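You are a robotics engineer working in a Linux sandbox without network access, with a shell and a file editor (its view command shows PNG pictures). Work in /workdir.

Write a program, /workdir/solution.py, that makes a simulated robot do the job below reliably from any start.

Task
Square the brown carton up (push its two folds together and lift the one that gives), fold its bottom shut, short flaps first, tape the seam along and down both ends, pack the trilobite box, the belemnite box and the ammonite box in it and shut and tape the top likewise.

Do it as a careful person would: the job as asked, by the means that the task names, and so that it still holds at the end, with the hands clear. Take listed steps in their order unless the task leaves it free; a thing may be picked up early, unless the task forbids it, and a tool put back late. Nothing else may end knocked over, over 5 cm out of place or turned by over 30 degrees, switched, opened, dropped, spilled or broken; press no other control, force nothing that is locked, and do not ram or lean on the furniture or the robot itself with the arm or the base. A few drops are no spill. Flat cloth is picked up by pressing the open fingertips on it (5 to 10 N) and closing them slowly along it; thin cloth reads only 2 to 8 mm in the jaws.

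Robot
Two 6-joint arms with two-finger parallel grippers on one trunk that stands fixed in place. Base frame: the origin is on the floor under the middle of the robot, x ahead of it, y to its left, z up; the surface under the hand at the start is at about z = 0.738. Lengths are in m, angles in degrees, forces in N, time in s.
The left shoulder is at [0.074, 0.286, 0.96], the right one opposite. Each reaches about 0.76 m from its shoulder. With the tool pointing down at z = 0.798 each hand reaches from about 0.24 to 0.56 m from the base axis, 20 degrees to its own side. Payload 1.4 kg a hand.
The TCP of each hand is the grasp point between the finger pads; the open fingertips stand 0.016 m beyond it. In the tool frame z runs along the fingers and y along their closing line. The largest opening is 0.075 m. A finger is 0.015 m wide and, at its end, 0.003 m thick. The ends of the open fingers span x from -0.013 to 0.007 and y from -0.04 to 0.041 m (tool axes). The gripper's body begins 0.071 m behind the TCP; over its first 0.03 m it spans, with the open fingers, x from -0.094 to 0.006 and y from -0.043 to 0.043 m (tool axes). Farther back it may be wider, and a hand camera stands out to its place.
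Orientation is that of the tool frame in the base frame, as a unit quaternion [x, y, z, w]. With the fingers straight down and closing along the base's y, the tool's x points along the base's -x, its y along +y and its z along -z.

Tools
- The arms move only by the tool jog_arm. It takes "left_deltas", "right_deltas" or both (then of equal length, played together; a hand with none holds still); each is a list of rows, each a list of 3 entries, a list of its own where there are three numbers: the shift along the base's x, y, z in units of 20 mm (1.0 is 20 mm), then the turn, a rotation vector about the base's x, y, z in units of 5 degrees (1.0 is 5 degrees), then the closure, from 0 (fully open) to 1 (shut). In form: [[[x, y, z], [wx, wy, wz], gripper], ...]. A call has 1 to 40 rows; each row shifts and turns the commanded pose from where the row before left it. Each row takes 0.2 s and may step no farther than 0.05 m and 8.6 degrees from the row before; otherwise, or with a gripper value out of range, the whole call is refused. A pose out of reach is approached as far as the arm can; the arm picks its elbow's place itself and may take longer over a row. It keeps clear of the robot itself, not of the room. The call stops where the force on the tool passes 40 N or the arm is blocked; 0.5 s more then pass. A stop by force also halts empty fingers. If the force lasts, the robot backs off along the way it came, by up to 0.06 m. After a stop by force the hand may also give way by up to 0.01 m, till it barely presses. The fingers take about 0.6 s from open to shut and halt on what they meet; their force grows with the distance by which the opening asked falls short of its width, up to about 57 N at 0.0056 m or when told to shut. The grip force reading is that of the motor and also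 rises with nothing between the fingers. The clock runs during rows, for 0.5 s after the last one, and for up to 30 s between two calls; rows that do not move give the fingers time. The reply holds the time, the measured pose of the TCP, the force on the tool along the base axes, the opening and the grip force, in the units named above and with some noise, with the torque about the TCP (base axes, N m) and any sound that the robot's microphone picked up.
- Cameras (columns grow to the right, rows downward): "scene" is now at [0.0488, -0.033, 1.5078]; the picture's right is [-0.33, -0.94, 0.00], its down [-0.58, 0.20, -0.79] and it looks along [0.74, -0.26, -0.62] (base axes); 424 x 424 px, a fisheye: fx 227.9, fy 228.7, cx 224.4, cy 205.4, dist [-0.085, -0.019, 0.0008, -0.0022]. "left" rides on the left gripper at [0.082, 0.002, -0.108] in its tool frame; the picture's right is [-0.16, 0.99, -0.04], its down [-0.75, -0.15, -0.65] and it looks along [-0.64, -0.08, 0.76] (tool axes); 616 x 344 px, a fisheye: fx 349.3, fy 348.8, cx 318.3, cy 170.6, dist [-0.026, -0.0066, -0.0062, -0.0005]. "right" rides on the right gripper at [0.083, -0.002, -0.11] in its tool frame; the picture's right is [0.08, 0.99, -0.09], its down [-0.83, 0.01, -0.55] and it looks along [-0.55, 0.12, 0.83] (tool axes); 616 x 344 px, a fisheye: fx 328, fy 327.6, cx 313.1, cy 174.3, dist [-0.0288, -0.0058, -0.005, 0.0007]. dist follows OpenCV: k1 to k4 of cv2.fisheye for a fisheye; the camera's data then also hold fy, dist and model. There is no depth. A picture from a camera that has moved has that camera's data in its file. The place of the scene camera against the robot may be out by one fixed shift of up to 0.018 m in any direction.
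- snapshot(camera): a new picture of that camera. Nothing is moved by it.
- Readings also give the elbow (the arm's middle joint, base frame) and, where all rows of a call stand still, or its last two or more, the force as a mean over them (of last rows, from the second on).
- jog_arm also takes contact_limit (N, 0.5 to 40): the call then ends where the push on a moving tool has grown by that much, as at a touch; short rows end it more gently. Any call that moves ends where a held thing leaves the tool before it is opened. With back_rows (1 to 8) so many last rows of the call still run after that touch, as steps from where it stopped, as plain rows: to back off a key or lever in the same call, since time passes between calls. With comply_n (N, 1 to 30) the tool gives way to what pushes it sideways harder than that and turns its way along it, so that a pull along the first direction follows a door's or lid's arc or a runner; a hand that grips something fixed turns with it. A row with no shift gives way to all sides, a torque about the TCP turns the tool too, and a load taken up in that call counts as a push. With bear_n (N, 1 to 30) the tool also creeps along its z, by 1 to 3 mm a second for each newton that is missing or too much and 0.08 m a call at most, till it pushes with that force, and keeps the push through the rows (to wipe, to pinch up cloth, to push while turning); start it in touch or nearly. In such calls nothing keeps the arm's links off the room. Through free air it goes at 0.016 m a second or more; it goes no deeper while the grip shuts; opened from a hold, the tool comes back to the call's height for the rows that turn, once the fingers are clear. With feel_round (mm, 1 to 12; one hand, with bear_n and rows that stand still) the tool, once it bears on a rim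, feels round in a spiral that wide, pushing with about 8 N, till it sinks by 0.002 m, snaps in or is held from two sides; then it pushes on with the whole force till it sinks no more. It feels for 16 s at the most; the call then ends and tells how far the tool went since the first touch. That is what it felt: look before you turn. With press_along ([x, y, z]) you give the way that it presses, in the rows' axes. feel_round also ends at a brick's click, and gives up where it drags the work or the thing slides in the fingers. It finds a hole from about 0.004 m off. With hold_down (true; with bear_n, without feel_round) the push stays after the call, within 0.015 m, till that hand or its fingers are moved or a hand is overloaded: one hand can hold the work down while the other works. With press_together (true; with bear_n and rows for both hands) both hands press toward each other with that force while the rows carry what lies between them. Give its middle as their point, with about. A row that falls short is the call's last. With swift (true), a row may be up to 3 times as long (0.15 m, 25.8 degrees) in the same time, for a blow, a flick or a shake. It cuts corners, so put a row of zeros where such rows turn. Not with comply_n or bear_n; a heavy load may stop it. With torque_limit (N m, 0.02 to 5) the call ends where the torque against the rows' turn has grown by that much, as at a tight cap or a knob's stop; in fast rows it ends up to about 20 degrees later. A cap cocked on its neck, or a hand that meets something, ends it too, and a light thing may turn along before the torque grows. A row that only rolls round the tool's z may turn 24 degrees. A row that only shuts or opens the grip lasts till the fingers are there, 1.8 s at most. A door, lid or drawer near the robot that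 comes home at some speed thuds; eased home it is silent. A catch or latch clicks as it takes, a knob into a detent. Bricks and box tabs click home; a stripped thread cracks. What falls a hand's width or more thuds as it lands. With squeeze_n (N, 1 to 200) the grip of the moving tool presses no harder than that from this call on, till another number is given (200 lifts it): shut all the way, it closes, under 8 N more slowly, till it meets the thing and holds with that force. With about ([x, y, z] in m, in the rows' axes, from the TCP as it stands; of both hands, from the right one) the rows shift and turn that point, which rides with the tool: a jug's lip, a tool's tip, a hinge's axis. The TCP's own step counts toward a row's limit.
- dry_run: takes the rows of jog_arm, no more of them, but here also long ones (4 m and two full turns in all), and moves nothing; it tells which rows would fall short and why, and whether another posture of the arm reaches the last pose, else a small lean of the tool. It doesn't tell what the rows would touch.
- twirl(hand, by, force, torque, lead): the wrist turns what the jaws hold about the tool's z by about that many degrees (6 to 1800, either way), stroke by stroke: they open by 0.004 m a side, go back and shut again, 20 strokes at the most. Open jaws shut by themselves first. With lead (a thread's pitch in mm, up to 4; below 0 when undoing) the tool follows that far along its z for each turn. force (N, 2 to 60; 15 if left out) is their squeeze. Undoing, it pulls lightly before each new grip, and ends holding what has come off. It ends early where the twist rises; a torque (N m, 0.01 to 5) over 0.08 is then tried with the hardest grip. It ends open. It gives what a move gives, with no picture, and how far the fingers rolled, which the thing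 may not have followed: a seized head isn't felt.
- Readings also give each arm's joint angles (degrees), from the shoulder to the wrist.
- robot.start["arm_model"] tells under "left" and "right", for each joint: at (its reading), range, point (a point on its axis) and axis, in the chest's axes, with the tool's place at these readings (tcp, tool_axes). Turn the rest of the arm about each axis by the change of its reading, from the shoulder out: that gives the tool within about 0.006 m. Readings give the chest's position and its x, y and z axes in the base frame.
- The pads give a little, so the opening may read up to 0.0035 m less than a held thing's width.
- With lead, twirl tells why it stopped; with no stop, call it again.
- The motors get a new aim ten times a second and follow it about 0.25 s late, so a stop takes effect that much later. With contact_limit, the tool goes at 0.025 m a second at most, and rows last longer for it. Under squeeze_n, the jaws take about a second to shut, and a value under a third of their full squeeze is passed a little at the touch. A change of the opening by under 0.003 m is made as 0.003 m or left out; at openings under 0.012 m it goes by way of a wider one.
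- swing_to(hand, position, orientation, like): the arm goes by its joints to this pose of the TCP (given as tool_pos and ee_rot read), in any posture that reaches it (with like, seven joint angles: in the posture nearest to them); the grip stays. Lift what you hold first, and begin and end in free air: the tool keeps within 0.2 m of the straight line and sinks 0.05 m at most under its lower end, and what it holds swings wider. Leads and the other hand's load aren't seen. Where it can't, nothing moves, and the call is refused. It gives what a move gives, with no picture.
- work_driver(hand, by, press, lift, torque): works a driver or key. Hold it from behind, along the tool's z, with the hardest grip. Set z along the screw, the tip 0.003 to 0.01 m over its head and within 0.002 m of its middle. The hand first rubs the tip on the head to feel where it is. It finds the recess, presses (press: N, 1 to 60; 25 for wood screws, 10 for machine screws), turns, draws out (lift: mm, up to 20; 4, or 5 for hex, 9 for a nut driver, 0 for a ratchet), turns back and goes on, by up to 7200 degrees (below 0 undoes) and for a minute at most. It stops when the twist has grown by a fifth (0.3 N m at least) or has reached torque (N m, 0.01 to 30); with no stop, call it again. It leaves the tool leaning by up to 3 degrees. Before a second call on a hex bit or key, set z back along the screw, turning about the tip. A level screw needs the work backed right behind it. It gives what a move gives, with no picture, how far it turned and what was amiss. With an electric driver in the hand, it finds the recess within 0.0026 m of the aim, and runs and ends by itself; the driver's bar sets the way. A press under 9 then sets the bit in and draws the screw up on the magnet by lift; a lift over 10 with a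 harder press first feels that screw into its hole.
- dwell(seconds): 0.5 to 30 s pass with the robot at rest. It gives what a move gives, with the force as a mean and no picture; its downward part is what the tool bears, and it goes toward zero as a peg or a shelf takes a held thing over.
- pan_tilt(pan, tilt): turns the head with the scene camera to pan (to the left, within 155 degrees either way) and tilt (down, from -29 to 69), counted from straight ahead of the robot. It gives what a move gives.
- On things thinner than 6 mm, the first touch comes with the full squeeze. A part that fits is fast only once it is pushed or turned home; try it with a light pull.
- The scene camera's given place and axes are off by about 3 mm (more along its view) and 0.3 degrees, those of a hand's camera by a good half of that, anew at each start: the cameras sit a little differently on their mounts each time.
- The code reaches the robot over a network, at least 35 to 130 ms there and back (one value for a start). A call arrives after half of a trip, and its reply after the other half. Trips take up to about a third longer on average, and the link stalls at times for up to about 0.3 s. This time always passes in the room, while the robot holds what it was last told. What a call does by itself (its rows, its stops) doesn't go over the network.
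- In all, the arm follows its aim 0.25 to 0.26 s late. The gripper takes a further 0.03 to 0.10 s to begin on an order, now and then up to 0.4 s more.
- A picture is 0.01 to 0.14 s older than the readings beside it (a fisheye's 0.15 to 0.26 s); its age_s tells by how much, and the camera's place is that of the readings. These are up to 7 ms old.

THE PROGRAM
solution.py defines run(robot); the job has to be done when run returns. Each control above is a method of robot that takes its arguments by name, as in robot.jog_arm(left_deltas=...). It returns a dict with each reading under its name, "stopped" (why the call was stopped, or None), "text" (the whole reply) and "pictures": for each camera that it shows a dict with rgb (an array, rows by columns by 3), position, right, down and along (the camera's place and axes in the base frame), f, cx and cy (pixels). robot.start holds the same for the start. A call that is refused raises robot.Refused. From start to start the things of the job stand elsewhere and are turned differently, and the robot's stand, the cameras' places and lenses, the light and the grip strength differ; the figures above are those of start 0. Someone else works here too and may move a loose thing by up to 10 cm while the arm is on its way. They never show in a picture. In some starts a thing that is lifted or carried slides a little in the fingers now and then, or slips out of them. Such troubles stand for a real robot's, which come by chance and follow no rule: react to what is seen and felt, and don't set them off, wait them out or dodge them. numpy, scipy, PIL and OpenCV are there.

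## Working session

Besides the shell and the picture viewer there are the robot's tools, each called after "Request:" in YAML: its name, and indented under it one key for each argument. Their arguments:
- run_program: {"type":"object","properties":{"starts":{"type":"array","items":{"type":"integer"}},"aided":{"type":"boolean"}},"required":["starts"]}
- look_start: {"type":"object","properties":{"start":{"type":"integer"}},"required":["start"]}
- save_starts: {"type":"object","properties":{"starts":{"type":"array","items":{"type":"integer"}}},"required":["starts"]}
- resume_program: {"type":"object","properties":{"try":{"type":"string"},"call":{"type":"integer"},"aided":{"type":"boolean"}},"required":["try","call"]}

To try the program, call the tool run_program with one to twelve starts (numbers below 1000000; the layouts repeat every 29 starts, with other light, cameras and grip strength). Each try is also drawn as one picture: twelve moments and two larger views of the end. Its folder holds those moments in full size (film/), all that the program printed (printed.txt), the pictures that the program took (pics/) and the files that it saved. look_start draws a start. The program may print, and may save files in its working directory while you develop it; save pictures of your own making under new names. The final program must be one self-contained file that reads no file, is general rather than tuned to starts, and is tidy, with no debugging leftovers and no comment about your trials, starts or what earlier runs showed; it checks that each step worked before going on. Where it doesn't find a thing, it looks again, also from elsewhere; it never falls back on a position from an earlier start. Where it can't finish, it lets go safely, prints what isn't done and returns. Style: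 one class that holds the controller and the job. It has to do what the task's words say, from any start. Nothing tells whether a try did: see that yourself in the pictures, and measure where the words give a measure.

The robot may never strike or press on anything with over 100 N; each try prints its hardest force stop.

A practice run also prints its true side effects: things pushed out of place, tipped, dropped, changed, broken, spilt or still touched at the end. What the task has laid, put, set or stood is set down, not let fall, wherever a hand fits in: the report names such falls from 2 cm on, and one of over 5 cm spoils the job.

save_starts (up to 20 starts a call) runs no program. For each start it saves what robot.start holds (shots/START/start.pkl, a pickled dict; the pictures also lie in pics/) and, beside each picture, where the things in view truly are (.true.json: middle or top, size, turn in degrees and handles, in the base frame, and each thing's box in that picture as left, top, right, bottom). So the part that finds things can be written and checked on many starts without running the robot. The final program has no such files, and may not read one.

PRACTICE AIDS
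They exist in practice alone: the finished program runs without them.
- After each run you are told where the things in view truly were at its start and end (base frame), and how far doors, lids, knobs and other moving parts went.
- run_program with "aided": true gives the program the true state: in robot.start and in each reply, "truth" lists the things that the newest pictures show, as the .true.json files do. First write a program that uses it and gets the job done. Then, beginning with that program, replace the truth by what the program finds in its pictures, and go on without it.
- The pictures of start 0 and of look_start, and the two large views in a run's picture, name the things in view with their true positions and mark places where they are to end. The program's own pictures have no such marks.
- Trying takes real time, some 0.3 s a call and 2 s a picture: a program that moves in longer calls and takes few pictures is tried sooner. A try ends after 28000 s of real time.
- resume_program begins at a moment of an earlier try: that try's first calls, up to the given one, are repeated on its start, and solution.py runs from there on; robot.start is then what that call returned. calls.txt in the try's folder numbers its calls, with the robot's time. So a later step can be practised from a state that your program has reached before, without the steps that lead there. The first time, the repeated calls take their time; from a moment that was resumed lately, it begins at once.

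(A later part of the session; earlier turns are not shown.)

```bash
cd /workdir && cat src/p_tape.py
```

```text
    # ------------------------------------------------------------------ flaps

    def on_flap(self, face, angle, radius=FLAP, out=CARD):
        return at(self.carton, flap_point(self.form.rim, self.form.skew, face, angle, radius, out))

    def outward(self, face):
        return frame(self.carton)[1] @ wall(face, self.form.skew)[1]

    def set_flaps(self, **angles):
        self.set_carton(self.carton, flaps=tuple(angles.get(face, angle) for face, angle in zip(FACES, self.form.flaps)))

    def plan_short(self, face):
        """The axes with which the right fingers' backs lie on a short flap, so flat that they don't wedge the carton away."""
        sways = grid(range(-30, 31, 5), range(-40, 41, 5))
        axes = rot("z", heading(-self.outward(face)) + sways[:, 0]) @ rot("y", -17) @ rot("x", sways[:, 1]) @ rot("y", -129)
        ease = np.min([self.ease("right", p, axes, CORNER, carton=self.obstacles["carton"][2:4])
                       for p in (self.on_short(face, 0) + 0.03 * Z, self.on_short(face, 106, 0.052))], 0)
        return least(axes, np.abs(sways).sum(1) / 100 - ease)

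    def on_short(self, face, angle, radius=FLAP):
        return self.on_flap(face, angle, radius) + 0.008 * (face == "left") * self.outward("near")

    def splay(self):
        """Bend the long flaps a little apart from inside, so that the short ones pass between them."""
        self.shove(self.spot, 0.018)
        stops, self.closure = {}, {hand: 1.0 for hand in SIDE}
        for hand, face, stance in (("left", "near", (0, 50, -45)), ("right", "far", (-30, 40, -15))):
            inner, outer = (self.on_flap(face, angle, 0.058, -0.004) for angle in (17, -16))
            axes = squeeze_axes(SIDE[hand], self.carton[3], *stance)
            stops[hand] = [(inner, axes), (outer, axes, 4.6 * self.outward(face)), (inner, axes), (inner + 0.04 * Z, axes)]
        self.travel({hand: own[-1] for hand, own in stops.items()})
        self.sweep(stops, step=0.01)
        self.track()

    def press_short(self, face):
        """Press on a short flap's edge, bend it in past level and hold it there."""
        for _ in range(5):
            self.shove(self.spot, 0.018 if face == "left" else 0.05)
            self.rest("left", out=10)
            axes, first, self.closure["right"] = self.plan_short(face), self.form.flaps[face == "right"], 1.0
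            self.travel({"right": (self.on_short(face, first) + 0.033 * Z, axes)}, BACK)
            if self.track() > 0.015:
                continue
            normal = self.outward(face)
            self.move("right", (self.on_short(face, first) + 0.003 * normal + 0.008 * Z, axes), point=BACK, step=0.012)
            self.move("right",
                      *[(self.on_short(face, angle), axes, -10 * Z - 2 * normal) for angle in (8, 15, 22) if angle > first],
                      *[(self.on_short(face, angle), axes, -4.5 / np.sin(np.radians(angle)) * Z) for angle in range(30, 73, 7)],
                      point=BACK)
            if self.miss("right", BACK)[2] > 0.028:
                self.move("right", (self.pose("right", BACK)[0] + 0.04 * Z, axes), point=BACK)
                self.track()
                self.splay()
                continue
            self.set_flaps(**{face: 65})
            self.track()
            radius = np.clip(np.linalg.norm((self.aimed("right", CORNER)[0] - self.on_flap(face, 0, 0)) @ np.c_[normal, Z]),
                             0.044, 0.056)
            self.move("right", *[(self.on_short(face, angle, radius), axes, -5.5 * Z) for angle in range(80, 109, 7)],
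                      point=CORNER)
            if self.miss("right", CORNER)[2] > 0.004:
                self.nudge("right", TCP, -9 * Z, CORNER)
            self.set_flaps(**{"right": 90, face: 90})
            if self.track() < 0.025 and self.miss("right", CORNER)[2] < 0.01:
                return
            self.release_short(face, 35)
        raise Trouble(f"the {face} flap doesn't fold")

    def release_short(self, face, rest):
        """Let a short flap spring back to about this angle."""
        axes = self.aim["right"][1]
        self.move("right", *[(self.on_short(face, angle, 0.05), axes) for angle in (95, 80, 65, 50)],
                  (self.on_short(face, 50, 0.05) + 0.07 * Z, axes), point=CORNER)
        self.set_flaps(**{"right": 60, face: rest})
        self.track()

    def long_pose(self, face, angle, lean, depth=0.016):
        """The fingertips' place and the axes of a hand that holds a long flap by its left edge."""
        along, up = frame(self.carton)[1][:, 1], unit(self.on_flap(face, angle) - self.on_flap(face, angle, 0))
        return (self.on_flap(face, angle, 0.06, CARD / 2) + (LONG / 2 - 0.004 - depth) * along,
                np.c_[-up, np.cross(along, up), -along] @ rot("y", lean))

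    def plan_long(self, face):
        leans, far = np.arange(-20, 31, 3), face == "far"
        ease = np.min([self.ease("left", *self.long_pose(face, angle, leans, depth), carton=self.obstacles["carton"][2:2 + far],
                                 other=far and angle < 50 and self.aim["right"])
                       for angle, depth in ((0, -0.03), (0, 0.016), (38, -0.03), (38, 0.016), (55, 0.016), (70, 0.016))], 0)
        return least(leans, np.abs(leans - 15) / 150 - np.minimum(ease, 0.5 + ease / 4))

    def bend_long(self, face, lean, force, *angles):
        self.move("left", *[(*self.long_pose(face, angle, lean), -force * Z) for angle in angles], turn=4)
        self.set_flaps(**{face: angles[-1]})

    def crease_long(self, face):
        """Take a long flap by its left edge and bend it in half way; return the hand's lean."""
        for first in self.form.flaps[2 + (face == "far")] * np.array([1, 1, 0.5, 1, 0]):
            lean, self.closure["left"] = self.plan_long(face), 0.45
            self.travel({"left": self.long_pose(face, first, lean, -0.03)})
            if self.track() > 0.015:
                continue
            self.move("left", self.long_pose(face, first, lean, -0.01), self.long_pose(face, first, lean), step=0.012)
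            self.jaws("left", 0, squeeze_n=40)
            self.bend_long(face, lean, 8, *np.linspace(first, 42, 4))
            if self.width("left") > 0.0015:
                return lean
            self.jaws("left", 0.04)
            self.move("left", self.long_pose(face, 30, lean, -0.03))
            self.set_flaps(**{face: first})
        raise Trouble(f"the {face} flap doesn't fold")

    def shut_far(self):
        """Bend the far flap over the short ones with the left hand, and let the right hand take it over."""
        for _ in range(3):
            lean = self.crease_long("far")
            self.nudge("right", 0.095 * Z + 0.03 * self.outward("right"), point=CORNER, step=0.018)
            press = at(self.carton, 0.026, -0.06, self.form.rim + CARD)
            axes = self.stance("right", [press, press + 0.08 * Z], frame(self.carton)[1] @ squeeze_axes(1, 0, -20, 28, 20),
                               carton=placed(self.carton, standing_carton(self.form.rim, [90, 90, 50, 90], 0)[2:3]))[0]
            self.travel({"right": (press + 0.08 * Z, axes)})
            self.bend_long("far", lean, 5, 54, 66, 80, 74)
            self.move("right", (press + 0.025 * Z, axes), (press + 0.012 * Z, axes, -5 * Z), step=0.012)
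            self.bend_long("far", lean, 0, 74)
            self.jaws("left", 0.013)
            self.move("left", self.long_pose("far", 76, lean, -0.03), step=0.012)
            self.move("right", (press, axes, -9 * Z))
            self.set_flaps(far=90)
            if self.track() < 0.02 and abs(self.miss("right")[2]) < 0.009:
                return
            self.nudge("right", 0.02 * Z)
            self.set_flaps(far=35)
        raise Trouble("the far flap can't be held shut")

    def hold_flaps(self):
        """Press both long flaps shut with the open fingers of the left hand, one on either side of the seam."""
        def seam(x, z):
            return at(self.carton, x + trim, 0.055, self.form.rim + z)

        near, far = self.form.flaps[2:]
        aside, above, trim = -0.02 * (near < 90 <= far), 0.02 + FLAP * np.cos(np.radians(near)), 0.003
        for force in (18, 18, 18, 15, 15, 12):
            axes = self.stance("left", [seam(0, 0.004), seam(aside, above)],
                               frame(self.carton)[1] @ squeeze_axes(-1, 10, 0, 52, -90),
                               carton=[], opening=OPENING)[0]
            self.closure["left"] = 0.4 * (far == 90)
            self.travel({"left": (seam(aside, above + 0.015), axes)})
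            if self.track() > 0.015:
                continue
            self.move("left", (seam(aside - trim, 0.55 * above), axes),
                      (seam(aside / 4, 0.3 * above), axes, 70 * aside * self.outward("near") - 3 * Z), step=0.01)
            self.closure["left"] = 0.4
            pressed = self.move("left", (seam(0, 0.004), axes, -8 * Z), (seam(0, 0.004), axes, -force * Z), step=0.008)
            off = (self.pose("left", TIP)[0] - seam(-trim, -0.002)) @ frame(self.carton)[1]
            self.note("hold", off)
            if pressed and abs(off[0]) < 0.013 and abs(off[2]) < 0.012:
                return self.set_flaps(near=90, far=90)
            self.move("left", (seam(0, above), axes))
            trim = np.clip(trim - 0.6 * off[0], -0.02, 0.02)
        raise Trouble("the long flaps can't be held shut")

    def fold_flaps(self):
        """Fold the upper flaps in, the short ones first, hand over hand. In the end the left hand holds them shut."""
        if self.form.flaps[3] > 0:
            self.set_flaps(far=45)
        else:
            self.press_short("right")
            self.release_short("right", 60)
            self.press_short("left")
            self.shut_far()
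        lean = self.crease_long("near")
        self.bend_long("near", lean, 6, 54, 66, 80)
        creased = self.miss("left")[2] < 0.018
        self.bend_long("near", lean, 0.5, 60, 38)
        self.jaws("left", 0.02)
        self.move("left", self.long_pose("near", 38, lean, -0.03), step=0.015)
        if not creased:
            self.set_flaps(near=18)
            raise Trouble("something is in the near flap's way")
        self.set_carton(self.carton, skew=0.0)
        self.hold_flaps()
        if self.aim["right"][2].any():
            self.nudge("right", TCP)
            self.nudge("right", 0.06 * Z + 0.02 * self.outward("right"))

    # ------------------------------------------------------------------ the tape gun

    def pick_up(self, hand, name, widths, weight, centre, balls, squeeze):
        """Shut the fingers on a thing and take its weight; False if their opening doesn't fit it."""
        opening, (p, axes) = self.width(hand), self.aimed(hand)
        if self.miss(hand)[2] < 0.015:
            self.settle(hand, tries=2)
            self.jaws(hand, 0, squeeze_n=squeeze)
        if not widths[0] < self.width(hand) < widths[1]:
            self.jaws(hand, opening)
            self.nudge(hand, 0.08 * Z)
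            return False
        self.load[hand], self.cargo[hand] = (weight, (centre - p) @ axes), np.c_[(balls[:, :3] - p) @ axes, balls[:, 3]]
        self.taken[hand] = name, self.width(hand), (p, axes)
        del self.obstacles[name]
        return True

    def let_go(self, hand, opening):
        self.load[hand], self.cargo[hand] = (0.0, TCP), ()
        del self.taken[hand]
        self.nudge(hand, TCP)
        self.jaws(hand, opening)

    def put_down(self, hand, p, axes, point=TCP, away=Z):
        self.travel({hand: (p + 0.04 * Z, axes)}, point)
        self.move(hand, (p, axes), point=point, step=0.008)
        self.let_go(hand, 0.066)
        self.nudge(hand, 0.09 * away)

    def gun_pose(self, place, grip, above=0.0):
        """The pose for a grip; where the side plate is on top, the handle is taken farther back."""
        turn, spot = (rot("z", place[..., 3]), grip[..., :3] * [1, np.sign(self.face), 1]
                      - 0.018 * X * (self.face < 0) * (grip[..., :1] < 0))
        return (place[..., :3] + (turn @ spot[..., None])[..., 0] + (GUN_HEIGHT + above) * Z,
                turn @ rot("x", grip[..., 4]) @ rot("y", grip[..., 3]) @ DOWN @ rot("z", np.sign(self.face) * grip[..., 5]))

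    def gun_ease(self, places, grips):
        return np.min([self.ease("right", *self.gun_pose(places, grips, above), TCP, ("table", "clutter"), opening=0.05, gun=[])
                       for above in (0, 0.08)], 0)

    def gun_crowding(self, places):
        """How much the gun at these places is too near other things or off the felt."""
        balls, roll = (points @ RESTS[self.face][0].T * [1, 1, 0] + 0.02 * Z for points in (GUN_BALLS[:, :3], ring(ROLL, 0.055)))
        things = self.room(places, balls, "gun")[0]
        head, handle = (self.room(places, outline)[1] for outline in (np.vstack([roll, balls[-4:]]), balls[:4]))
        return lack(things, 0.04) + 2 * lack(things, 0.01) + lack(head, 0.02) + lack(handle, -0.03)

    def find_gun(self):
        """Look for the gun from the head, with the right arm out of the way; in doubt of how it rests, also from that hand."""
        for out in (105, 80, 10, 45):
            self.rest("right", out=out)
            view = self.look()
            self.track(view)
            guesses = self.spot_stray_gun(view)
            if guesses:
                break
        else:
            raise Trouble("the tape gun isn't to be seen")
        self.set_gun(*guesses[0][1:])
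        if any(face != self.face or apart(place - self.gun) > 0.03
               for score, place, face in guesses if score > guesses[0][0] - 0.2):
            self.closure["right"] = 0.0
            self.travel({"right": self.vantages("right", self.gun[:3], 1)[0]}, TCP)
            self.set_gun(*self.weigh_guns(self.look("right"), guesses)[0][1:])

    def check_gun(self, grip):
        """Look at the gun, from the open right hand if that can be done; False if it lies otherwise than it was thought to."""
        before, face, self.closure["right"] = self.gun, self.face, 0.1
        if face == 1:
            p, axes = self.gun_pose(before, grip, 0.1)
            self.travel({"right": (np.r_[(at(before, -0.03 * X) - axes @ (CAMERA + 0.22 * GAZE))[:2], p[2]], axes)}, TCP)
            place, score = self.spot_hub(self.look("right"))
            self.note("hub", place, score)
            self.set_gun(place if score > 0.55 else before, 1)
        if face != 1 or score <= 0.55:
            self.find_gun()
        return self.face == face and apart(self.gun - before) < 0.03

    def grip_gun(self, widths):
        """Shut the fingers on the gun and lift it; False if their opening doesn't fit."""
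        turn, height = RESTS[self.face]
        middle = self.gun + [0, 0, height, 0]
        if not self.pick_up("right", "gun", widths, GUN_WEIGHT, at(middle, 0.03 * turn[:, 0]),
                            np.c_[at(middle, GUN_BALLS[:, :3] @ turn.T), GUN_BALLS[:, 3]], 200):
            return False
< truncated 76 characters >
        self.nudge("right", 0.04 * Z, step=0.012)
        return True

    def take_gun(self, grip):
        """Look at the gun and pick it up; False if that didn't work."""
        if self.check_gun(grip):
            self.travel({"right": self.gun_pose(self.gun, grip, 0.07)}, TCP)
            self.move("right", self.gun_pose(self.gun, grip), point=TCP, step=0.018)
            if self.grip_gun((0.015, 0.028)):
                return True
            self.find_gun()
        return False

    def put_gun(self, place, grip):
        self.put_down("right", *self.gun_pose(place, grip))
        self.set_gun(place, self.face)

    def plan_carry(self, target):
        """The grip and the place with which the gun gets nearest to a target in one go, and their ease."""
        shares = grid(np.linspace(1, 0.2, 5), np.linspace(1, 0, 5))
        places = self.gun + shares[:, [0, 0, 0, 1]] * np.r_[(target - self.gun)[:3], wrap(target[3] - self.gun[3])]
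        ease = np.minimum(self.gun_ease(self.gun, CARRYING), self.gun_ease(places[:, None], CARRYING))
        cost = 8 * lack(ease, 0.1) + (4 * self.gun_crowding(places) * (shares.min(1) < 1) - shares.mean(1))[:, None]
        where, which = np.unravel_index(cost.argmin(), cost.shape)
        return CARRYING[which], places[where], ease[where, which]

    def move_gun(self, target):
        """Bring the lying gun nearer to a place; True if it is then seen to lie there."""
        grip, place, ease = self.plan_carry(target)
        if ease > -0.1:
            if self.take_gun(grip):
                self.put_gun(place, grip)
                return apart(place - target) < 0.025 and self.check_gun(grip)
        else:
            self.drag_gun()
        return False

    def easiest(self, grips):
        return grips[np.argsort(lack(self.gun_ease(self.gun, grips), 0.6) + np.abs(grips[:, 3:5]) @ [0.001, 0.005])[:8]]

    def reach_gun(self, grip, ease, opening):
        """Bring the open fingers round the gun."""
        if ease < -0.4:
            raise Trouble("the tape gun is out of reach")
        (p, axes), self.closure["right"] = self.gun_pose(self.gun, grip), 1 - opening / OPENING
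        self.travel({"right": (p + 0.02 * Z - 0.05 * axes[:, 2], axes)}, TCP)
        self.move("right", (p, axes), point=TCP, step=0.015)

    def trail(self, ways):
        """The places that the gun comes to as it trails behind its roller along these ways."""
        rollers, middles = at(self.gun, ROLLER * [1, self.face, 1]) + ways, [self.gun[:3] + ways[0]]
        for roller in rollers[1:]:
            middles.append(roller + unit(middles[-1] - roller) * np.linalg.norm(ROLLER))
        bearings = np.degrees(np.arctan2(*(rollers - middles).T[1::-1]).T)
        return np.dstack([middles, self.gun[3] + bearings - bearings[0]])

    def plan_drag(self):
        """The grip and the way, round the other things, that drag the gun in front of the right arm, and their ease."""
        grips, head = self.easiest(DRAGGING), frame(self.gun)[1][:, 0]
        ways = np.hstack([np.linspace(0, 1, 7)[:, None, None] * ring(TCP, 0.22, 24)
                          + np.outer([0, 1, 1, 0.9, 0.7, 0.4, 0], bow * head)[:, None] for bow in (0, 0.07, -0.07)])
        places = self.gun + ways @ np.eye(3, 4)
        ease = np.minimum.accumulate(self.gun_ease(places[:, :, None], grips))
        held, trailed = (0.4 * np.cumsum([self.gun_crowding(row) for row in way], 0)
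                         + np.linalg.norm(way[..., :2] - HANDY, axis=-1) for way in (places, self.trail(ways)))
        cost = 2 * lack(ease, 0.6) + np.abs(grips[:, 4]) / 300 + np.where(grips[:, 0] < 0, held[..., None], trailed[..., None])
        cost[0] = np.inf
        last, way, which = np.unravel_index(cost.argmin(), cost.shape)
        return grips[which], places[:last + 1, way], ease[last, way, which]

    def drag_gun(self):
        """Take hold of the lying gun where the hand can, and drag it nearer. Fingers that are tilted much only hook it."""
        grip, way, ease = self.plan_drag()
        opening = OPENING - 0.0003 * abs(grip[4])
        self.reach_gun(grip, ease, opening)
        self.jaws("right", 0.012 if abs(grip[4]) < 30 else 0.044, squeeze_n=15)
        pulls = 2.7 * unit(np.gradient(way[:, :3], axis=0)) - Z
        self.move("right", *[(*self.gun_pose(place, grip), pull) for place, pull in zip(way, pulls)], point=TCP, step=0.012)
        self.nudge("right", TCP)
        self.jaws("right", opening)
        self.nudge("right", 0.03 * Z - 0.05 * self.aim["right"][1][:, 2])
        self.set_gun(way[-1], self.face)
        self.find_gun()

    def plan_laying(self):
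        """A grip on the top of the standing gun's roll, the place and the tilted grip that lay it down, and their ease."""
        turn = RESTS[self.face][0]
        grips = self.easiest(grid([turn[0] @ ROLL], [0], [0.068], range(-40, 41, 10), range(-20, 21, 10), (0, 180)))
        tilted = grips * [1, 0, 0, 1, 0, 1] + np.array([[[0, 0, 0.056, 0, tilt, 0]] for tilt in (-50, 50)])
        places = self.places(0.04, range(0, 360, 20), HANDY, 0.1)
        things, felt = self.room(places, np.vstack([border(0.15, 0.07, 0.02), [0.02 * Z]]), "gun")
        ease = np.minimum(self.gun_ease(self.gun, grips), self.gun_ease(places[:, None, None], tilted))
        cost = (2 * lack(ease, 0.5) + np.abs(grips[:, 3:5]) @ [0.002, 0.01] + [[0], [0.3]]
                + (8 * lack(things, 0.04) + 8 * lack(felt, 0.02)
                   - 0.2 * rot("z", places[:, 3])[:, 0] @ turn[:, 0])[:, None, None])
        where, side, which = np.unravel_index(cost.argmin(), cost.shape)
        return grips[which], places[where], tilted[side, which], ease[where, side, which]

    def lay_gun(self):
        """Lift a gun that stands on its rim by its roll, and lay it down."""
        grip, place, tilted, ease = self.plan_laying()
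        self.reach_gun(grip, ease, OPENING)
        if self.grip_gun((0.04, 0.066)):
            p, axes = self.gun_pose(place, tilted)
            self.put_down("right", p, axes, away=-axes[:, 2])
            self.set_gun(place, 1)
        self.find_gun()

    def hoist(self, place, roll):
        turn = rot("z", place[..., 3])
        return [(place[..., :3] + turn @ [along, HANDLE[1] * self.face, GUN_HEIGHT + above],
                 turn @ rot("y", lean) @ DOWN @ rot("z", roll))
                for along, above, lean in HOIST]

    def turning_place(self):
        places = self.places(0.02, range(0, 91, 10), self.parking, 0.1)
        things, felt = self.room(places, np.vstack([border(0.15, 0.06, 0.02), [0.02 * Z]]), "gun")
        ease = np.min([self.ease("right", *pose, TCP, gun=[]) for roll in (0, 180) for pose in self.hoist(places, roll)], 0)
        return least(places, 8 * lack(things, 0.03) + 5 * lack(felt, 0.01) + lack(ease, 0.6))

    def turn_gun_over(self):
        """Raise the handle in a light grip till it is in line with the fingers, roll it by half a turn and lower it again."""
        up, down = self.hoist(self.gun, 0), self.hoist(self.gun, 180)[::-1]
        self.move("right", up[1], up[0], point=TCP, step=0.018)
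        if self.pick_up("right", "gun", (0.015, 0.03), GUN_WEIGHT / 2, up[0][0], np.zeros((0, 4)), 12):
            self.move("right", *up[1:], point=TCP, step=0.015)
            self.jaws("right", 0, squeeze_n=200)
            p, axes = up[-1][0] + 0.04 * Z, up[-1][1]
            way = max((-90, 90), key=lambda roll: self.margin("right", p, axes @ rot("z", roll)))
            self.move("right", *[(p, axes @ rot("z", roll)) for roll in (0, way, 180)], down[0], point=TCP, step=0.015)
            self.jaws("right", 0, squeeze_n=12)
            self.move("right", *down[1:], point=TCP, step=0.015)
            self.let_go("right", 0.066)
            self.nudge("right", 0.09 * Z)
            self.set_gun(np.r_[at(self.gun, 2 * self.face * HANDLE[1] * Y), self.gun[3]], -self.face)
        self.find_gun()

    def make_room(self):
        """Choose the carton's spot and lay the gun out of its way, turned so that the hand can take it for taping."""
        self.spot = self.choose_spot()
        places, flat_spot = self.places(0.02, range(10, 81, 10), self.gun, 0.25), self.flat_place("gun")
        busy = [box for place in (self.carton, flat_spot)
                for box in placed(place, FLAT + [(-0.22 * Y, np.eye(3), np.array([0.08, 0.05, 0.1]))])]
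        busy += placed(self.spot, [(-0.08 * Y, np.eye(3), np.array([0.13, 0.16, 0.1]))])
        clear = np.min([box_distance(at_all(places, GUN_BALLS[:, :3]), box) - GUN_BALLS[:, 3] for box in busy], (0, 2))
        ease = np.minimum(self.gun_ease(places, TAPING), self.gun_ease(places, CARRYING[0]))
        self.parking = least(places, np.linalg.norm((places - self.gun) * [1, 1, 0, 0.001], axis=1)
                             + lack(ease, 0.5) + 3 * lack(ease, 0.2)
                             + 8 * self.gun_crowding(places) + 4 * lack(clear, 0.02))
        self.carry_gun(self.parking)

    def carry_gun(self, place):
        """Bring the gun to a place, lying on its proper face, also after a fall. A sighting that led nowhere is doubted."""
        for _ in range(20):
            if "gun" not in self.obstacles:
                self.find_gun()
            sighting = self.gun, self.face
            with suppress(Slip):
                if self.face > 1:
                    self.lay_gun()
                elif self.face < 0:
                    if self.move_gun(self.turning_place()):
                        self.turn_gun_over()
                elif self.move_gun(place):
                    return self.doubted.clear()
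                self.doubted.append(sighting)
        raise Trouble("the tape gun can't be brought to its place")

    def roller_pose(self, x, y, z, pitch=90, push=TCP):
        """The roller's place by the carton's rim, the right hand's axes and its push."""
        return (at(self.carton, x, y, self.form.rim + z),
                rot("z", self.carton[3] - 90) @ rot("y", pitch) @ rot("x", 90) @ TAPING_AXES,
                frame(self.carton)[1] @ push)

    def roll(self, *stops, step=0.008):
        """Lead the gun's roller through these stops; True if tape is heard coming off the roll."""
        self.move("right", *[self.roller_pose(*stop) for stop in stops], point=NOSE, step=step, turn=3)
        return "rip" in str(self.reading.get("heard"))

    def roller_place(self):
        """Where the roller is in the carton's frame. The carton may have given way to it."""
        self.track()
        return (self.pose("right", NOSE)[0] - at(self.carton, 0, 0, self.form.rim)) @ frame(self.carton)[1]

    def tape_wall(self):
        """Roll tape up the right end; return how far aside the roller has to be aimed, and where the top begins."""
        for aside in (0, -0.014, 0.014, -0.028):
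            self.roll((aside, -0.13, -0.052), step=0.015)
            self.settle("right", point=NOSE, within=0.003)
            ripped = self.roll(*[(aside, -0.116, -0.052, 90, 6.5 * Y)] * 2, step=0.006)
            x = aside + np.clip(0.7 * self.miss("right", NOSE) @ self.outward("near"), -0.008, 0.008)
            self.track()
            if self.roll((x, -0.116, -0.028, 90, 6.5 * Y), step=0.006) or ripped:
                edge = np.clip(self.roller_place()[1] + 0.019, -0.105, -0.085)
                self.roll((x, -0.116, -0.004, 90, 6.5 * Y), step=0.004)
                return aside, edge
        return None

    def tape_top(self, aside, edge):
        """Roll tape from the right end to past the middle of the seam, and pull the gun back so that it cuts."""
        self.roll((aside, -0.118, 0.005), (aside, -0.118, 0.03), step=0.012)
        for edge in edge + np.array([0, 0.012, 0.024]):
            self.track()
            self.roll((aside, edge, 0.03, 85), step=0.012)
            self.settle("right", point=NOSE, within=0.003)
            self.roll((aside, edge, 0.016, 85, -7 * Z), step=0.005)
            miss = self.miss("right", NOSE) @ frame(self.carton)[1]
            if miss[2] > -0.018:
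                break
            self.roll((aside, -0.125, 0.03, 85))
        x = aside - np.clip(0.7 * miss[0], -0.008, 0.008)
        ripped = self.roll((x, edge + 0.01, 0.016, 85, Y - 7 * Z), (x, 0.012, 0.016, 85, Y - 7 * Z), step=0.01)
        self.roll((x, 0.012, 0.016, 85), (x, 0.012, 0.03, 85), (x, -0.04, 0.13, 85), step=0.02)
        return ripped

    def lay_strip(self):
        """While the left hand holds the flaps down, tape up the right end and along the seam; True if both were heard."""
        self.travel({"right": self.roller_pose(0, -0.17, 0)[:2]}, NOSE)
        self.track()
        found = self.tape_wall()
        ripped = bool(found) and self.tape_top(*found)
        if not found:
            self.roll((0, -0.17, 0), step=0.015)
        self.peek("right")
        self.put_gun(self.parking, TAPING)
        return ripped

    def is_taped(self):
        """Whether the right hand's camera sees tape on the right end and along the right half of the seam."""
        rim, self.closure["right"] = self.form.rim, 0.0
        self.travel({"right": (at(self.carton, 0.012, -0.18, rim + 0.08), squeeze_axes(1, self.carton[3], -10, 17, 90))})
        line = np.vstack([grid([0], [-LONG / 2 - CARD], rim - np.arange(0.001, 0.036, 0.004)),
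                          grid([0], np.arange(-0.102, -0.01, 0.004), [rim + CARD])])
        view = self.look("right")
        stripes = [self.stripe(view, line + aside * X) for aside in (0, -0.008, 0.008)]
        self.note(max(stripes, key=lambda stripe: (stripe > TAPED).sum()))
        return any((stripe < TAPED / 2).sum() < 3 and len(stripe) > 0.7 * len(line) for stripe in stripes)

    def release_flaps(self):
        self.nudge("left", TCP)
        self.nudge("left", 0.07 * Z)

    def tape_end(self, rest):
        """Lay a strip until it is seen to lie there, and let go of the flaps. Without that strip they rest at this angle."""
        ripped = 0
        for _ in range(8):
            if not self.aim["left"][2].any():
                self.set_flaps(near=rest, far=rest)
                self.shove(self.spot)
                self.rest("right")
                self.hold_flaps()
            held = self.carton
            with suppress(Slip):
                if "gun" in self.obstacles and self.face == 1 and apart(self.gun - self.parking) < 0.06 and self.take_gun(TAPING):
                    ripped += self.lay_strip()
                    if ripped == 3 or self.is_taped():
                        return self.release_flaps()
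                    continue
            self.carry_gun(self.parking)
            if apart(self.carton - held) > 0.02 or np.linalg.norm(self.miss("left")) > 0.02:
                self.release_flaps()
        raise Trouble("the tape doesn't stick")

    def tape_first_end(self):
        """Tape one end and half of the seam. The other end then counts as the right one, so that it is turned there."""
        self.tape_end(50)
        self.set_carton(self.carton - [0, 0, 0, 180])
```

```bash
cd /workdir && dev/lr 145_start500115 591 720 | cut -c1-190; ls runs/145_start500115/*.png | sed 's/.*\///' | awk -F'[v_]' '$2>=600' | tr '\n' ' '
```

```text
592 t1093 travel<flank l [448,-165,908] e[2,3,-2] | r [496,-395,914] e[-2,2,-1] 
593 t1095 travel<flank l [430,-90,839] e[1,4,-9] | r [472,-347,845] e[-5,3,-3] 
 seen [455,-222] -170 moved 2 q0.96 
595 t1098 hug l [436,-118,813] e[-1,3,2] F[2,-8,-1] | r [470,-327,811] e[-3,-3,0] F[-1,7,-1] 
596 t1101 hug l [330,-180,848] e[1,-3,4] | r [575,-261,832] e[0,4,-11] 
 seen [463,-209] -114 moved 17 q0.90 
598 t1107 travel<flank l [508,-112,848] e[4,6,0] | r [415,-302,848] e[-7,0,-1] 
 seen [459,-206] -114 moved 5 q0.95 
600 t1109 hug l [486,-140,812] e[-3,-1,1] F[-2,-7,0] | r [425,-273,812] e[-5,1,1] F[4,7,-1] 
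601 t1114 hug l [360,-187,843] e[3,-1,0] | r [554,-250,857] e[6,-1,14] 
 seen [462,-210] -28 moved 18 q0.89 
603 t1118 travel<flank l [524,-86,843] e[0,9,-5] | r [395,-323,850] e[-5,2,1] 
 seen [460,-208] -28 moved 3 q0.95 
605 t1120 hug l [508,-118,815] e[0,-2,4] F[-3,-7,0] | r [409,-300,813] e[-3,0,3] F[4,7,-2] 
606 t1124 hug l [433,-93,843] e[5,-1,-1] | r [474,-348,847] e[1,0,4] 
 seen [461,-218] 6 moved 13 q0.96 
608 t1128 travel<rest r [280,-454,994] e[-2,1,4] 
609 t1132 travel<hold_flaps l [461,-160,872] e[2,3,1] w45 
 seen [460,-218] 6 moved 1 q0.96 
611 t1133 hold_flaps<tape_end l [459,-159,843] e[1,4,2] F[1,-2,-5] w45 
612 t1135 hold_flaps<tape_end l [458,-156,833] e[0,7,-6] F[2,-2,-20] w45 
 note hold [0.004,0.007,0]
613 t1140 travel<check_gun r [409,-643,852] e[-3,2,0] w67 
 note hub [0.429,-0.647,0.741,11.931] 0.9722659
616 t1142 travel<take_gun r [385,-671,822] e[-5,2,0] w67 
617 t1144 take_gun<tape_end r [381,-672,768] e[-5,2,0] w67 
619 t1146 jaws<pick_up r [388,-674,768] e[1,0,0] w22 NEAR {'r:gun': -36}
620 t1147 grip_gun<take_gun r [390,-669,787] e[-1,4,-5] w22 
621 t1156 travel r [501,-418,1029] e[7,-3,18] w25 
 SWING 622 right None
623 t1158 travel r [505,-417,1079] e[3,0,11] w22 
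624 t1159 travel r [502,-416,1037] e[8,-1,27] w22 
 seen [459,-219] 6 moved 2 q0.80 
626 t1161 roll<tape_wall r [546,-369,862] e[72,-20,78] w22 
630 t1164 roll<tape_wall r [535,-308,863] e[63,26,79] F[2,5,-11] w22 heard:rip
 seen [460,-219] 6 moved 1 q0.76 
632 t1166 roll<tape_wall r [510,-309,862] e[46,26,55] F[-2,4,-7] w22 
 seen [462,-219] 7 moved 2 q0.77 
634 t1168 roll<tape_wall r [491,-310,861] e[24,25,29] F[-3,4,-3] w22 
635 t1170 roll<tape_top r [484,-339,873] e[8,-2,7] w22 
 seen [460,-220] 7 moved 2 q0.73 
637 t1172 roll<tape_top r [481,-315,875] e[11,-11,10] w22 
641 t1175 roll<tape_top r [468,-318,847] e[-2,-14,-4] F[0,1,-7] w22 
642 t1178 roll<tape_top r [447,-271,836] e[-13,-63,-16] F[-2,6,-5] w23 heard:snap
643 t1180 roll<tape_top r [478,-261,969] e[12,-2,4] w22 
645 t1189 travel<put_down r [402,-668,815] e[17,0,23] w22 
 SWING 646 right None
647 t1191 travel<put_down r [406,-668,858] e[4,-1,3] w22 
648 t1192 travel<put_down r [403,-672,822] e[18,-4,30] w22 
 SWING 649 right None
650 t1194 travel<put_down r [405,-671,862] e[2,1,0] w22 
651 t1196 travel<put_down r [406,-676,823] e[22,-7,31] w22 
 SWING 652 right None
653 t1197 travel<put_down r [409,-678,864] e[2,-2,1] w22 
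TROUBLE the arm's way is blocked
654 t1199 withdraw<work l [464,-162,847] e[6,1,8] w45 
655 t1200 jaws<withdraw l [465,-161,847] e[7,2,8] w45 
656 t1201 withdraw<work l [459,-130,886] e[9,2,2] w45 
657 t1206 travel<rest l [284,456,993] e[2,1,3] w45 
658 t1206 withdraw<work r [409,-677,864] e[3,-1,2] w22 
659 t1208 travel<put_down r [413,-686,825] e[23,-13,33] w22 
 SWING 660 right None
661 t1210 travel<put_down r [416,-687,868] e[3,-1,3] w22 
662 t1211 travel<put_down r [412,-686,823] e[21,-13,31] w22 
 SWING 663 right None
664 t1213 travel<put_down r [415,-687,865] e[3,-1,1] w22 
665 t1214 travel<put_down r [411,-686,823] e[21,-13,31] w22 
 SWING 666 right None
667 t1216 travel<put_down r [413,-689,864] e[2,-3,1] w22 
 seen [461,-217] 5 moved 4 q0.91 
== 14 taping the top from the other end call 668
669 t1223 travel<rest r [295,-436,1005] e[14,19,15] w22 
 SWING 670 right None
671 t1225 travel<rest r [299,-438,1044] e[4,-2,-1] w22 
672 t1226 travel<rest r [300,-454,1006] e[19,1,16] w22 
673 t1231 travel<hold_flaps l [458,-161,869] e[0,0,-1] w45 
 seen [454,-207] 2 moved 13 q0.92 
675 t1233 hold_flaps<tape_end l [458,-149,843] e[4,3,2] F[1,-2,-4] w45 
676 t1234 hold_flaps<tape_end l [453,-147,834] e[-1,5,-6] F[2,-1,-20] w45 
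 note hold [0.002,0.005,0]
677 t1238 travel<rest r [-11,-560,986] e[-1,0,-4] w22 
 seen [454,-207] 2 moved 1 q0.94 
 note gun [0.575,0.152,0.741,235] 0.34182274 3
679 t1243 travel<rest r [107,-567,990] e[0,-1,0] w22 
 seen [454,-207] 2 moved 0 q0.94 
 note gun [0.575,0.152,0.741,235] 0.3426697 3
681 t1250 travel<rest r [316,-348,989] e[-10,-1,-1] w22 
 seen [455,-207] 2 moved 1 q0.91 
 note gun [0.277,-0.374,0.741,145.5] 0.3422657 2
683 t1256 travel<rest r [270,-498,1009] e[19,-7,19] w22 
 SWING 684 right None
685 t1257 travel<rest r [272,-499,1050] e[2,-2,1] w22 
686 t1259 travel<rest r [256,-495,991] e[5,-4,1] w22 
 seen [455,-207] 2 moved 0 q0.94 
 note gun [0.575,0.152,0.741,235] 0.33609575 3
TROUBLE the tape gun isn't to be seen
688 t1264 withdraw<work l [461,-150,846] e[6,2,7] w45 
689 t1264 jaws<withdraw l [461,-151,847] e[6,1,7] w45 
690 t1265 withdraw<work l [455,-121,886] e[8,1,2] w45 
691 t1270 travel<rest l [284,457,990] e[3,2,0] w45 
692 t1271 withdraw<work r [255,-495,991] e[4,-4,1] w22 
 STOP row 13 (right hand): the held thing left the tool; the commanded pose is now the measured one thud
 SWING 694 left None
 SWING 695 right None
696 t1277 let_go<travel r [346,-555,932] e[1,-1,1] 
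697 t1278 jaws<let_go r [345,-555,931] e[-1,0,0] w75 
 seen [455,-207] 2 moved 1 q0.95 
== 14 taping the top from the other end call 698
699 t1281 travel<rest r [281,-453,992] e[0,2,2] w75 
700 t1286 travel<hold_flaps l [452,-153,868] e[-4,-1,-2] w45 
 seen [454,-207] 2 moved 2 q0.94 
702 t1288 hold_flaps<tape_end l [451,-150,844] e[-3,3,2] F[1,-2,-5] w45 
703 t1289 hold_flaps<tape_end l [451,-147,833] e[-3,6,-6] F[2,-1,-20] w45 
 note hold [0,0.006,0]
704 t1292 travel<rest r [-12,-560,989] e[-2,1,-1] w75 
 seen [454,-207] 2 moved 0 q0.94 
 note gun [0.632,0.121,0.741,97.5] 0.3235238 1
706 t1297 travel<rest r [109,-566,990] e[2,0,0] w75 
 seen [454,-207] 2 moved 0 q0.95 
 note gun [0.632,0.121,0.741,97.5] 0.32349235 1
708 t1303 travel<rest r [325,-346,989] e[-1,1,-1] w75 
 seen [454,-207] 2 moved 1 q0.94 
 note gun [0.632,0.133,0.741,97.5] 0.29808867 1
710 t1308 travel<rest r [250,-492,987] e[-1,-1,-3] w75 
 seen [454,-207] 2 moved 0 q0.94 
 note gun [0.632,0.121,0.741,97.5] 0.32416815 1
TROUBLE the tape gun isn't to be seen
712 t1312 withdraw<work l [457,-152,846] e[3,0,7] w45 
713 t1313 jaws<withdraw l [457,-152,846] e[3,0,7] w45 
714 t1314 withdraw<work l [454,-122,888] e[6,-1,4] w45 
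715 t1319 travel<rest l [280,455,992] e[-1,0,2] w45 
716 t1319 withdraw<work r [250,-493,988] e[-1,-2,-2] w75 
717 t1320 jaws<withdraw r [250,-493,988] e[-1,-2,-2] w75 
718 t1321 withdraw<work r [246,-489,1045] e[2,-5,-3] w75 
719 t1323 travel<rest r [281,-452,990] e[0,3,0] w75 
v602_scene.png v604_scene.png v607_scene.png v610_scene.png v615_right.png v625_scene.png v631_scene.png v633_scene.png v636_scene.png v644_right.png v668_scene.png v674_scene.png v678_scene.png v680_scene.png v682_scene.png v687_scene.png v698_scene.png v701_scene.png v705_scene.png v707_scene.png v709_scene.png v711_scene.png 
```

```bash
cd /workdir && python3 - <<'E'
import cv2,numpy as np
D='runs/145_start500115/'
ims=[cv2.imread(D+f) for f in ('v610_scene.png','v625_scene.png','v631_scene.png','v668_scene.png')]
ims=[cv2.resize(i[40:360,100:424],None,fx=2.4,fy=2.4,interpolation=cv2.INTER_CUBIC) for i in ims]
W=np.vstack([np.hstack(ims[:2]),np.hstack(ims[2:])])
cv2.imwrite('/tmp/a.png',W)
E
Q='s/xxx//' W=220 dev/lr 145_start500115 612 660 zzz
```

```text
612 t1135 hold_flaps<tape_end l [458,-156,833] e[0,7,-6] F[2,-2,-20] w45 q[45,48,80,2,69,-20] 
 note hold [0.004,0.007,0]
613 t1140 travel<check_gun r [409,-643,852] e[-3,2,0] w67 q[-58,38,87,42,68,112] 
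 note hub [0.429,-0.647,0.741,11.931] 0.9722659
616 t1142 travel<take_gun r [385,-671,822] e[-5,2,0] w67 q[-62,45,83,43,68,107] 
617 t1144 take_gun<tape_end r [381,-672,768] e[-5,2,0] w67 q[-63,53,86,32,67,106] 
618 t1145 settle<pick_up r [386,-674,768] e[0,0,0] w67 q[-62,53,85,31,67,106] 
619 t1146 jaws<pick_up r [388,-674,768] e[1,0,0] w22 q[-62,53,85,31,67,106] NEAR {'r:gun': -36}
620 t1147 grip_gun<take_gun r [390,-669,787] e[-1,4,-5] w22 q[-62,48,84,37,67,106] 
621 t1156 travel r [501,-418,1029] e[7,-3,18] w25 q[-25,-7,123,-7,63,-15] 
 SWING 622 right None
623 t1158 travel r [505,-417,1079] e[3,0,11] w22 q[-25,-9,116,0,62,-15] 
624 t1159 travel r [502,-416,1037] e[8,-1,27] w22 q[-26,-7,123,-8,60,-15] 
 seen [459,-219] 6 moved 2 q0.80 
626 t1161 roll<tape_wall r [546,-369,862] e[72,-20,78] w22 q[-19,-8,134,-30,66,-12] 
627 t1161 settle<tape_wall r [551,-368,860] e[77,-20,77] w22 q[-19,-8,135,-34,67,-11] 
628 t1162 settle<tape_wall r [551,-372,859] e[77,-24,75] w22 q[-19,-7,136,-34,67,-12] 
629 t1163 settle<tape_wall r [551,-370,859] e[77,-22,76] w22 q[-19,-7,136,-34,67,-12] 
630 t1164 roll<tape_wall r [535,-308,863] e[63,26,79] F[2,5,-11] w22 q[-16,-10,136,-30,62,-7] heard:rip
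 seen [460,-219] 6 moved 1 q0.76 
632 t1166 roll<tape_wall r [510,-309,862] e[46,26,55] F[-2,4,-7] w22 q[-16,-14,135,-21,62,-8] 
 seen [462,-219] 7 moved 2 q0.77 
634 t1168 roll<tape_wall r [491,-310,861] e[24,25,29] F[-3,4,-3] w22 q[-16,-14,131,-12,62,-10] 
635 t1170 roll<tape_top r [484,-339,873] e[8,-2,7] w22 q[-17,-12,123,-1,68,-11] 
 seen [460,-220] 7 moved 2 q0.73 
637 t1172 roll<tape_top r [481,-315,875] e[11,-11,10] w22 q[-5,-17,126,-2,82,-12] 
638 t1172 settle<tape_top r [476,-315,868] e[6,-11,3] w22 q[-5,-17,127,-2,82,-12] 
639 t1173 settle<tape_top r [476,-315,868] e[7,-11,3] w22 q[-5,-17,127,-2,82,-12] 
640 t1174 settle<tape_top r [476,-315,868] e[7,-10,3] w22 q[-5,-17,127,-2,82,-12] 
641 t1175 roll<tape_top r [468,-318,847] e[-2,-14,-4] F[0,1,-7] w22 q[-5,-16,129,-4,83,-12] 
642 t1178 roll<tape_top r [447,-271,836] e[-13,-63,-16] F[-2,6,-5] w23 q[16,-16,130,-2,106,-10] heard:snap
643 t1180 roll<tape_top r [478,-261,969] e[12,-2,4] w22 q[5,-16,104,19,90,-6] 
645 t1189 travel<put_down r [402,-668,815] e[17,0,23] w22 q[-62,45,87,33,61,106] 
 SWING 646 right None
647 t1191 travel<put_down r [406,-668,858] e[4,-1,3] w22 q[-62,41,84,40,60,106] 
648 t1192 travel<put_down r [403,-672,822] e[18,-4,30] w22 q[-62,44,88,32,61,107] 
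 SWING 649 right None
650 t1194 travel<put_down r [405,-671,862] e[2,1,0] w22 q[-62,40,86,38,60,107] 
651 t1196 travel<put_down r [406,-676,823] e[22,-7,31] w22 q[-62,44,87,32,61,108] 
 SWING 652 right None
653 t1197 travel<put_down r [409,-678,864] e[2,-2,1] w22 q[-62,40,84,38,61,108] 
TROUBLE the arm's way is blocked
654 t1199 withdraw<work l [464,-162,847] e[6,1,8] w45 q[45,48,79,1,69,-20] 
655 t1200 jaws<withdraw l [465,-161,847] e[7,2,8] w45 q[45,48,79,1,69,-20] 
656 t1201 withdraw<work l [459,-130,886] e[9,2,2] w45 q[43,39,85,4,68,-21] 
657 t1206 travel<rest l [284,456,993] e[2,1,3] w45 q[-34,-8,106,65,93,0] 
658 t1206 withdraw<work r [409,-677,864] e[3,-1,2] w22 q[-62,40,84,38,60,108] 
659 t1208 travel<put_down r [413,-686,825] e[23,-13,33] w22 q[-62,47,82,34,61,106] 
 SWING 660 right None
```

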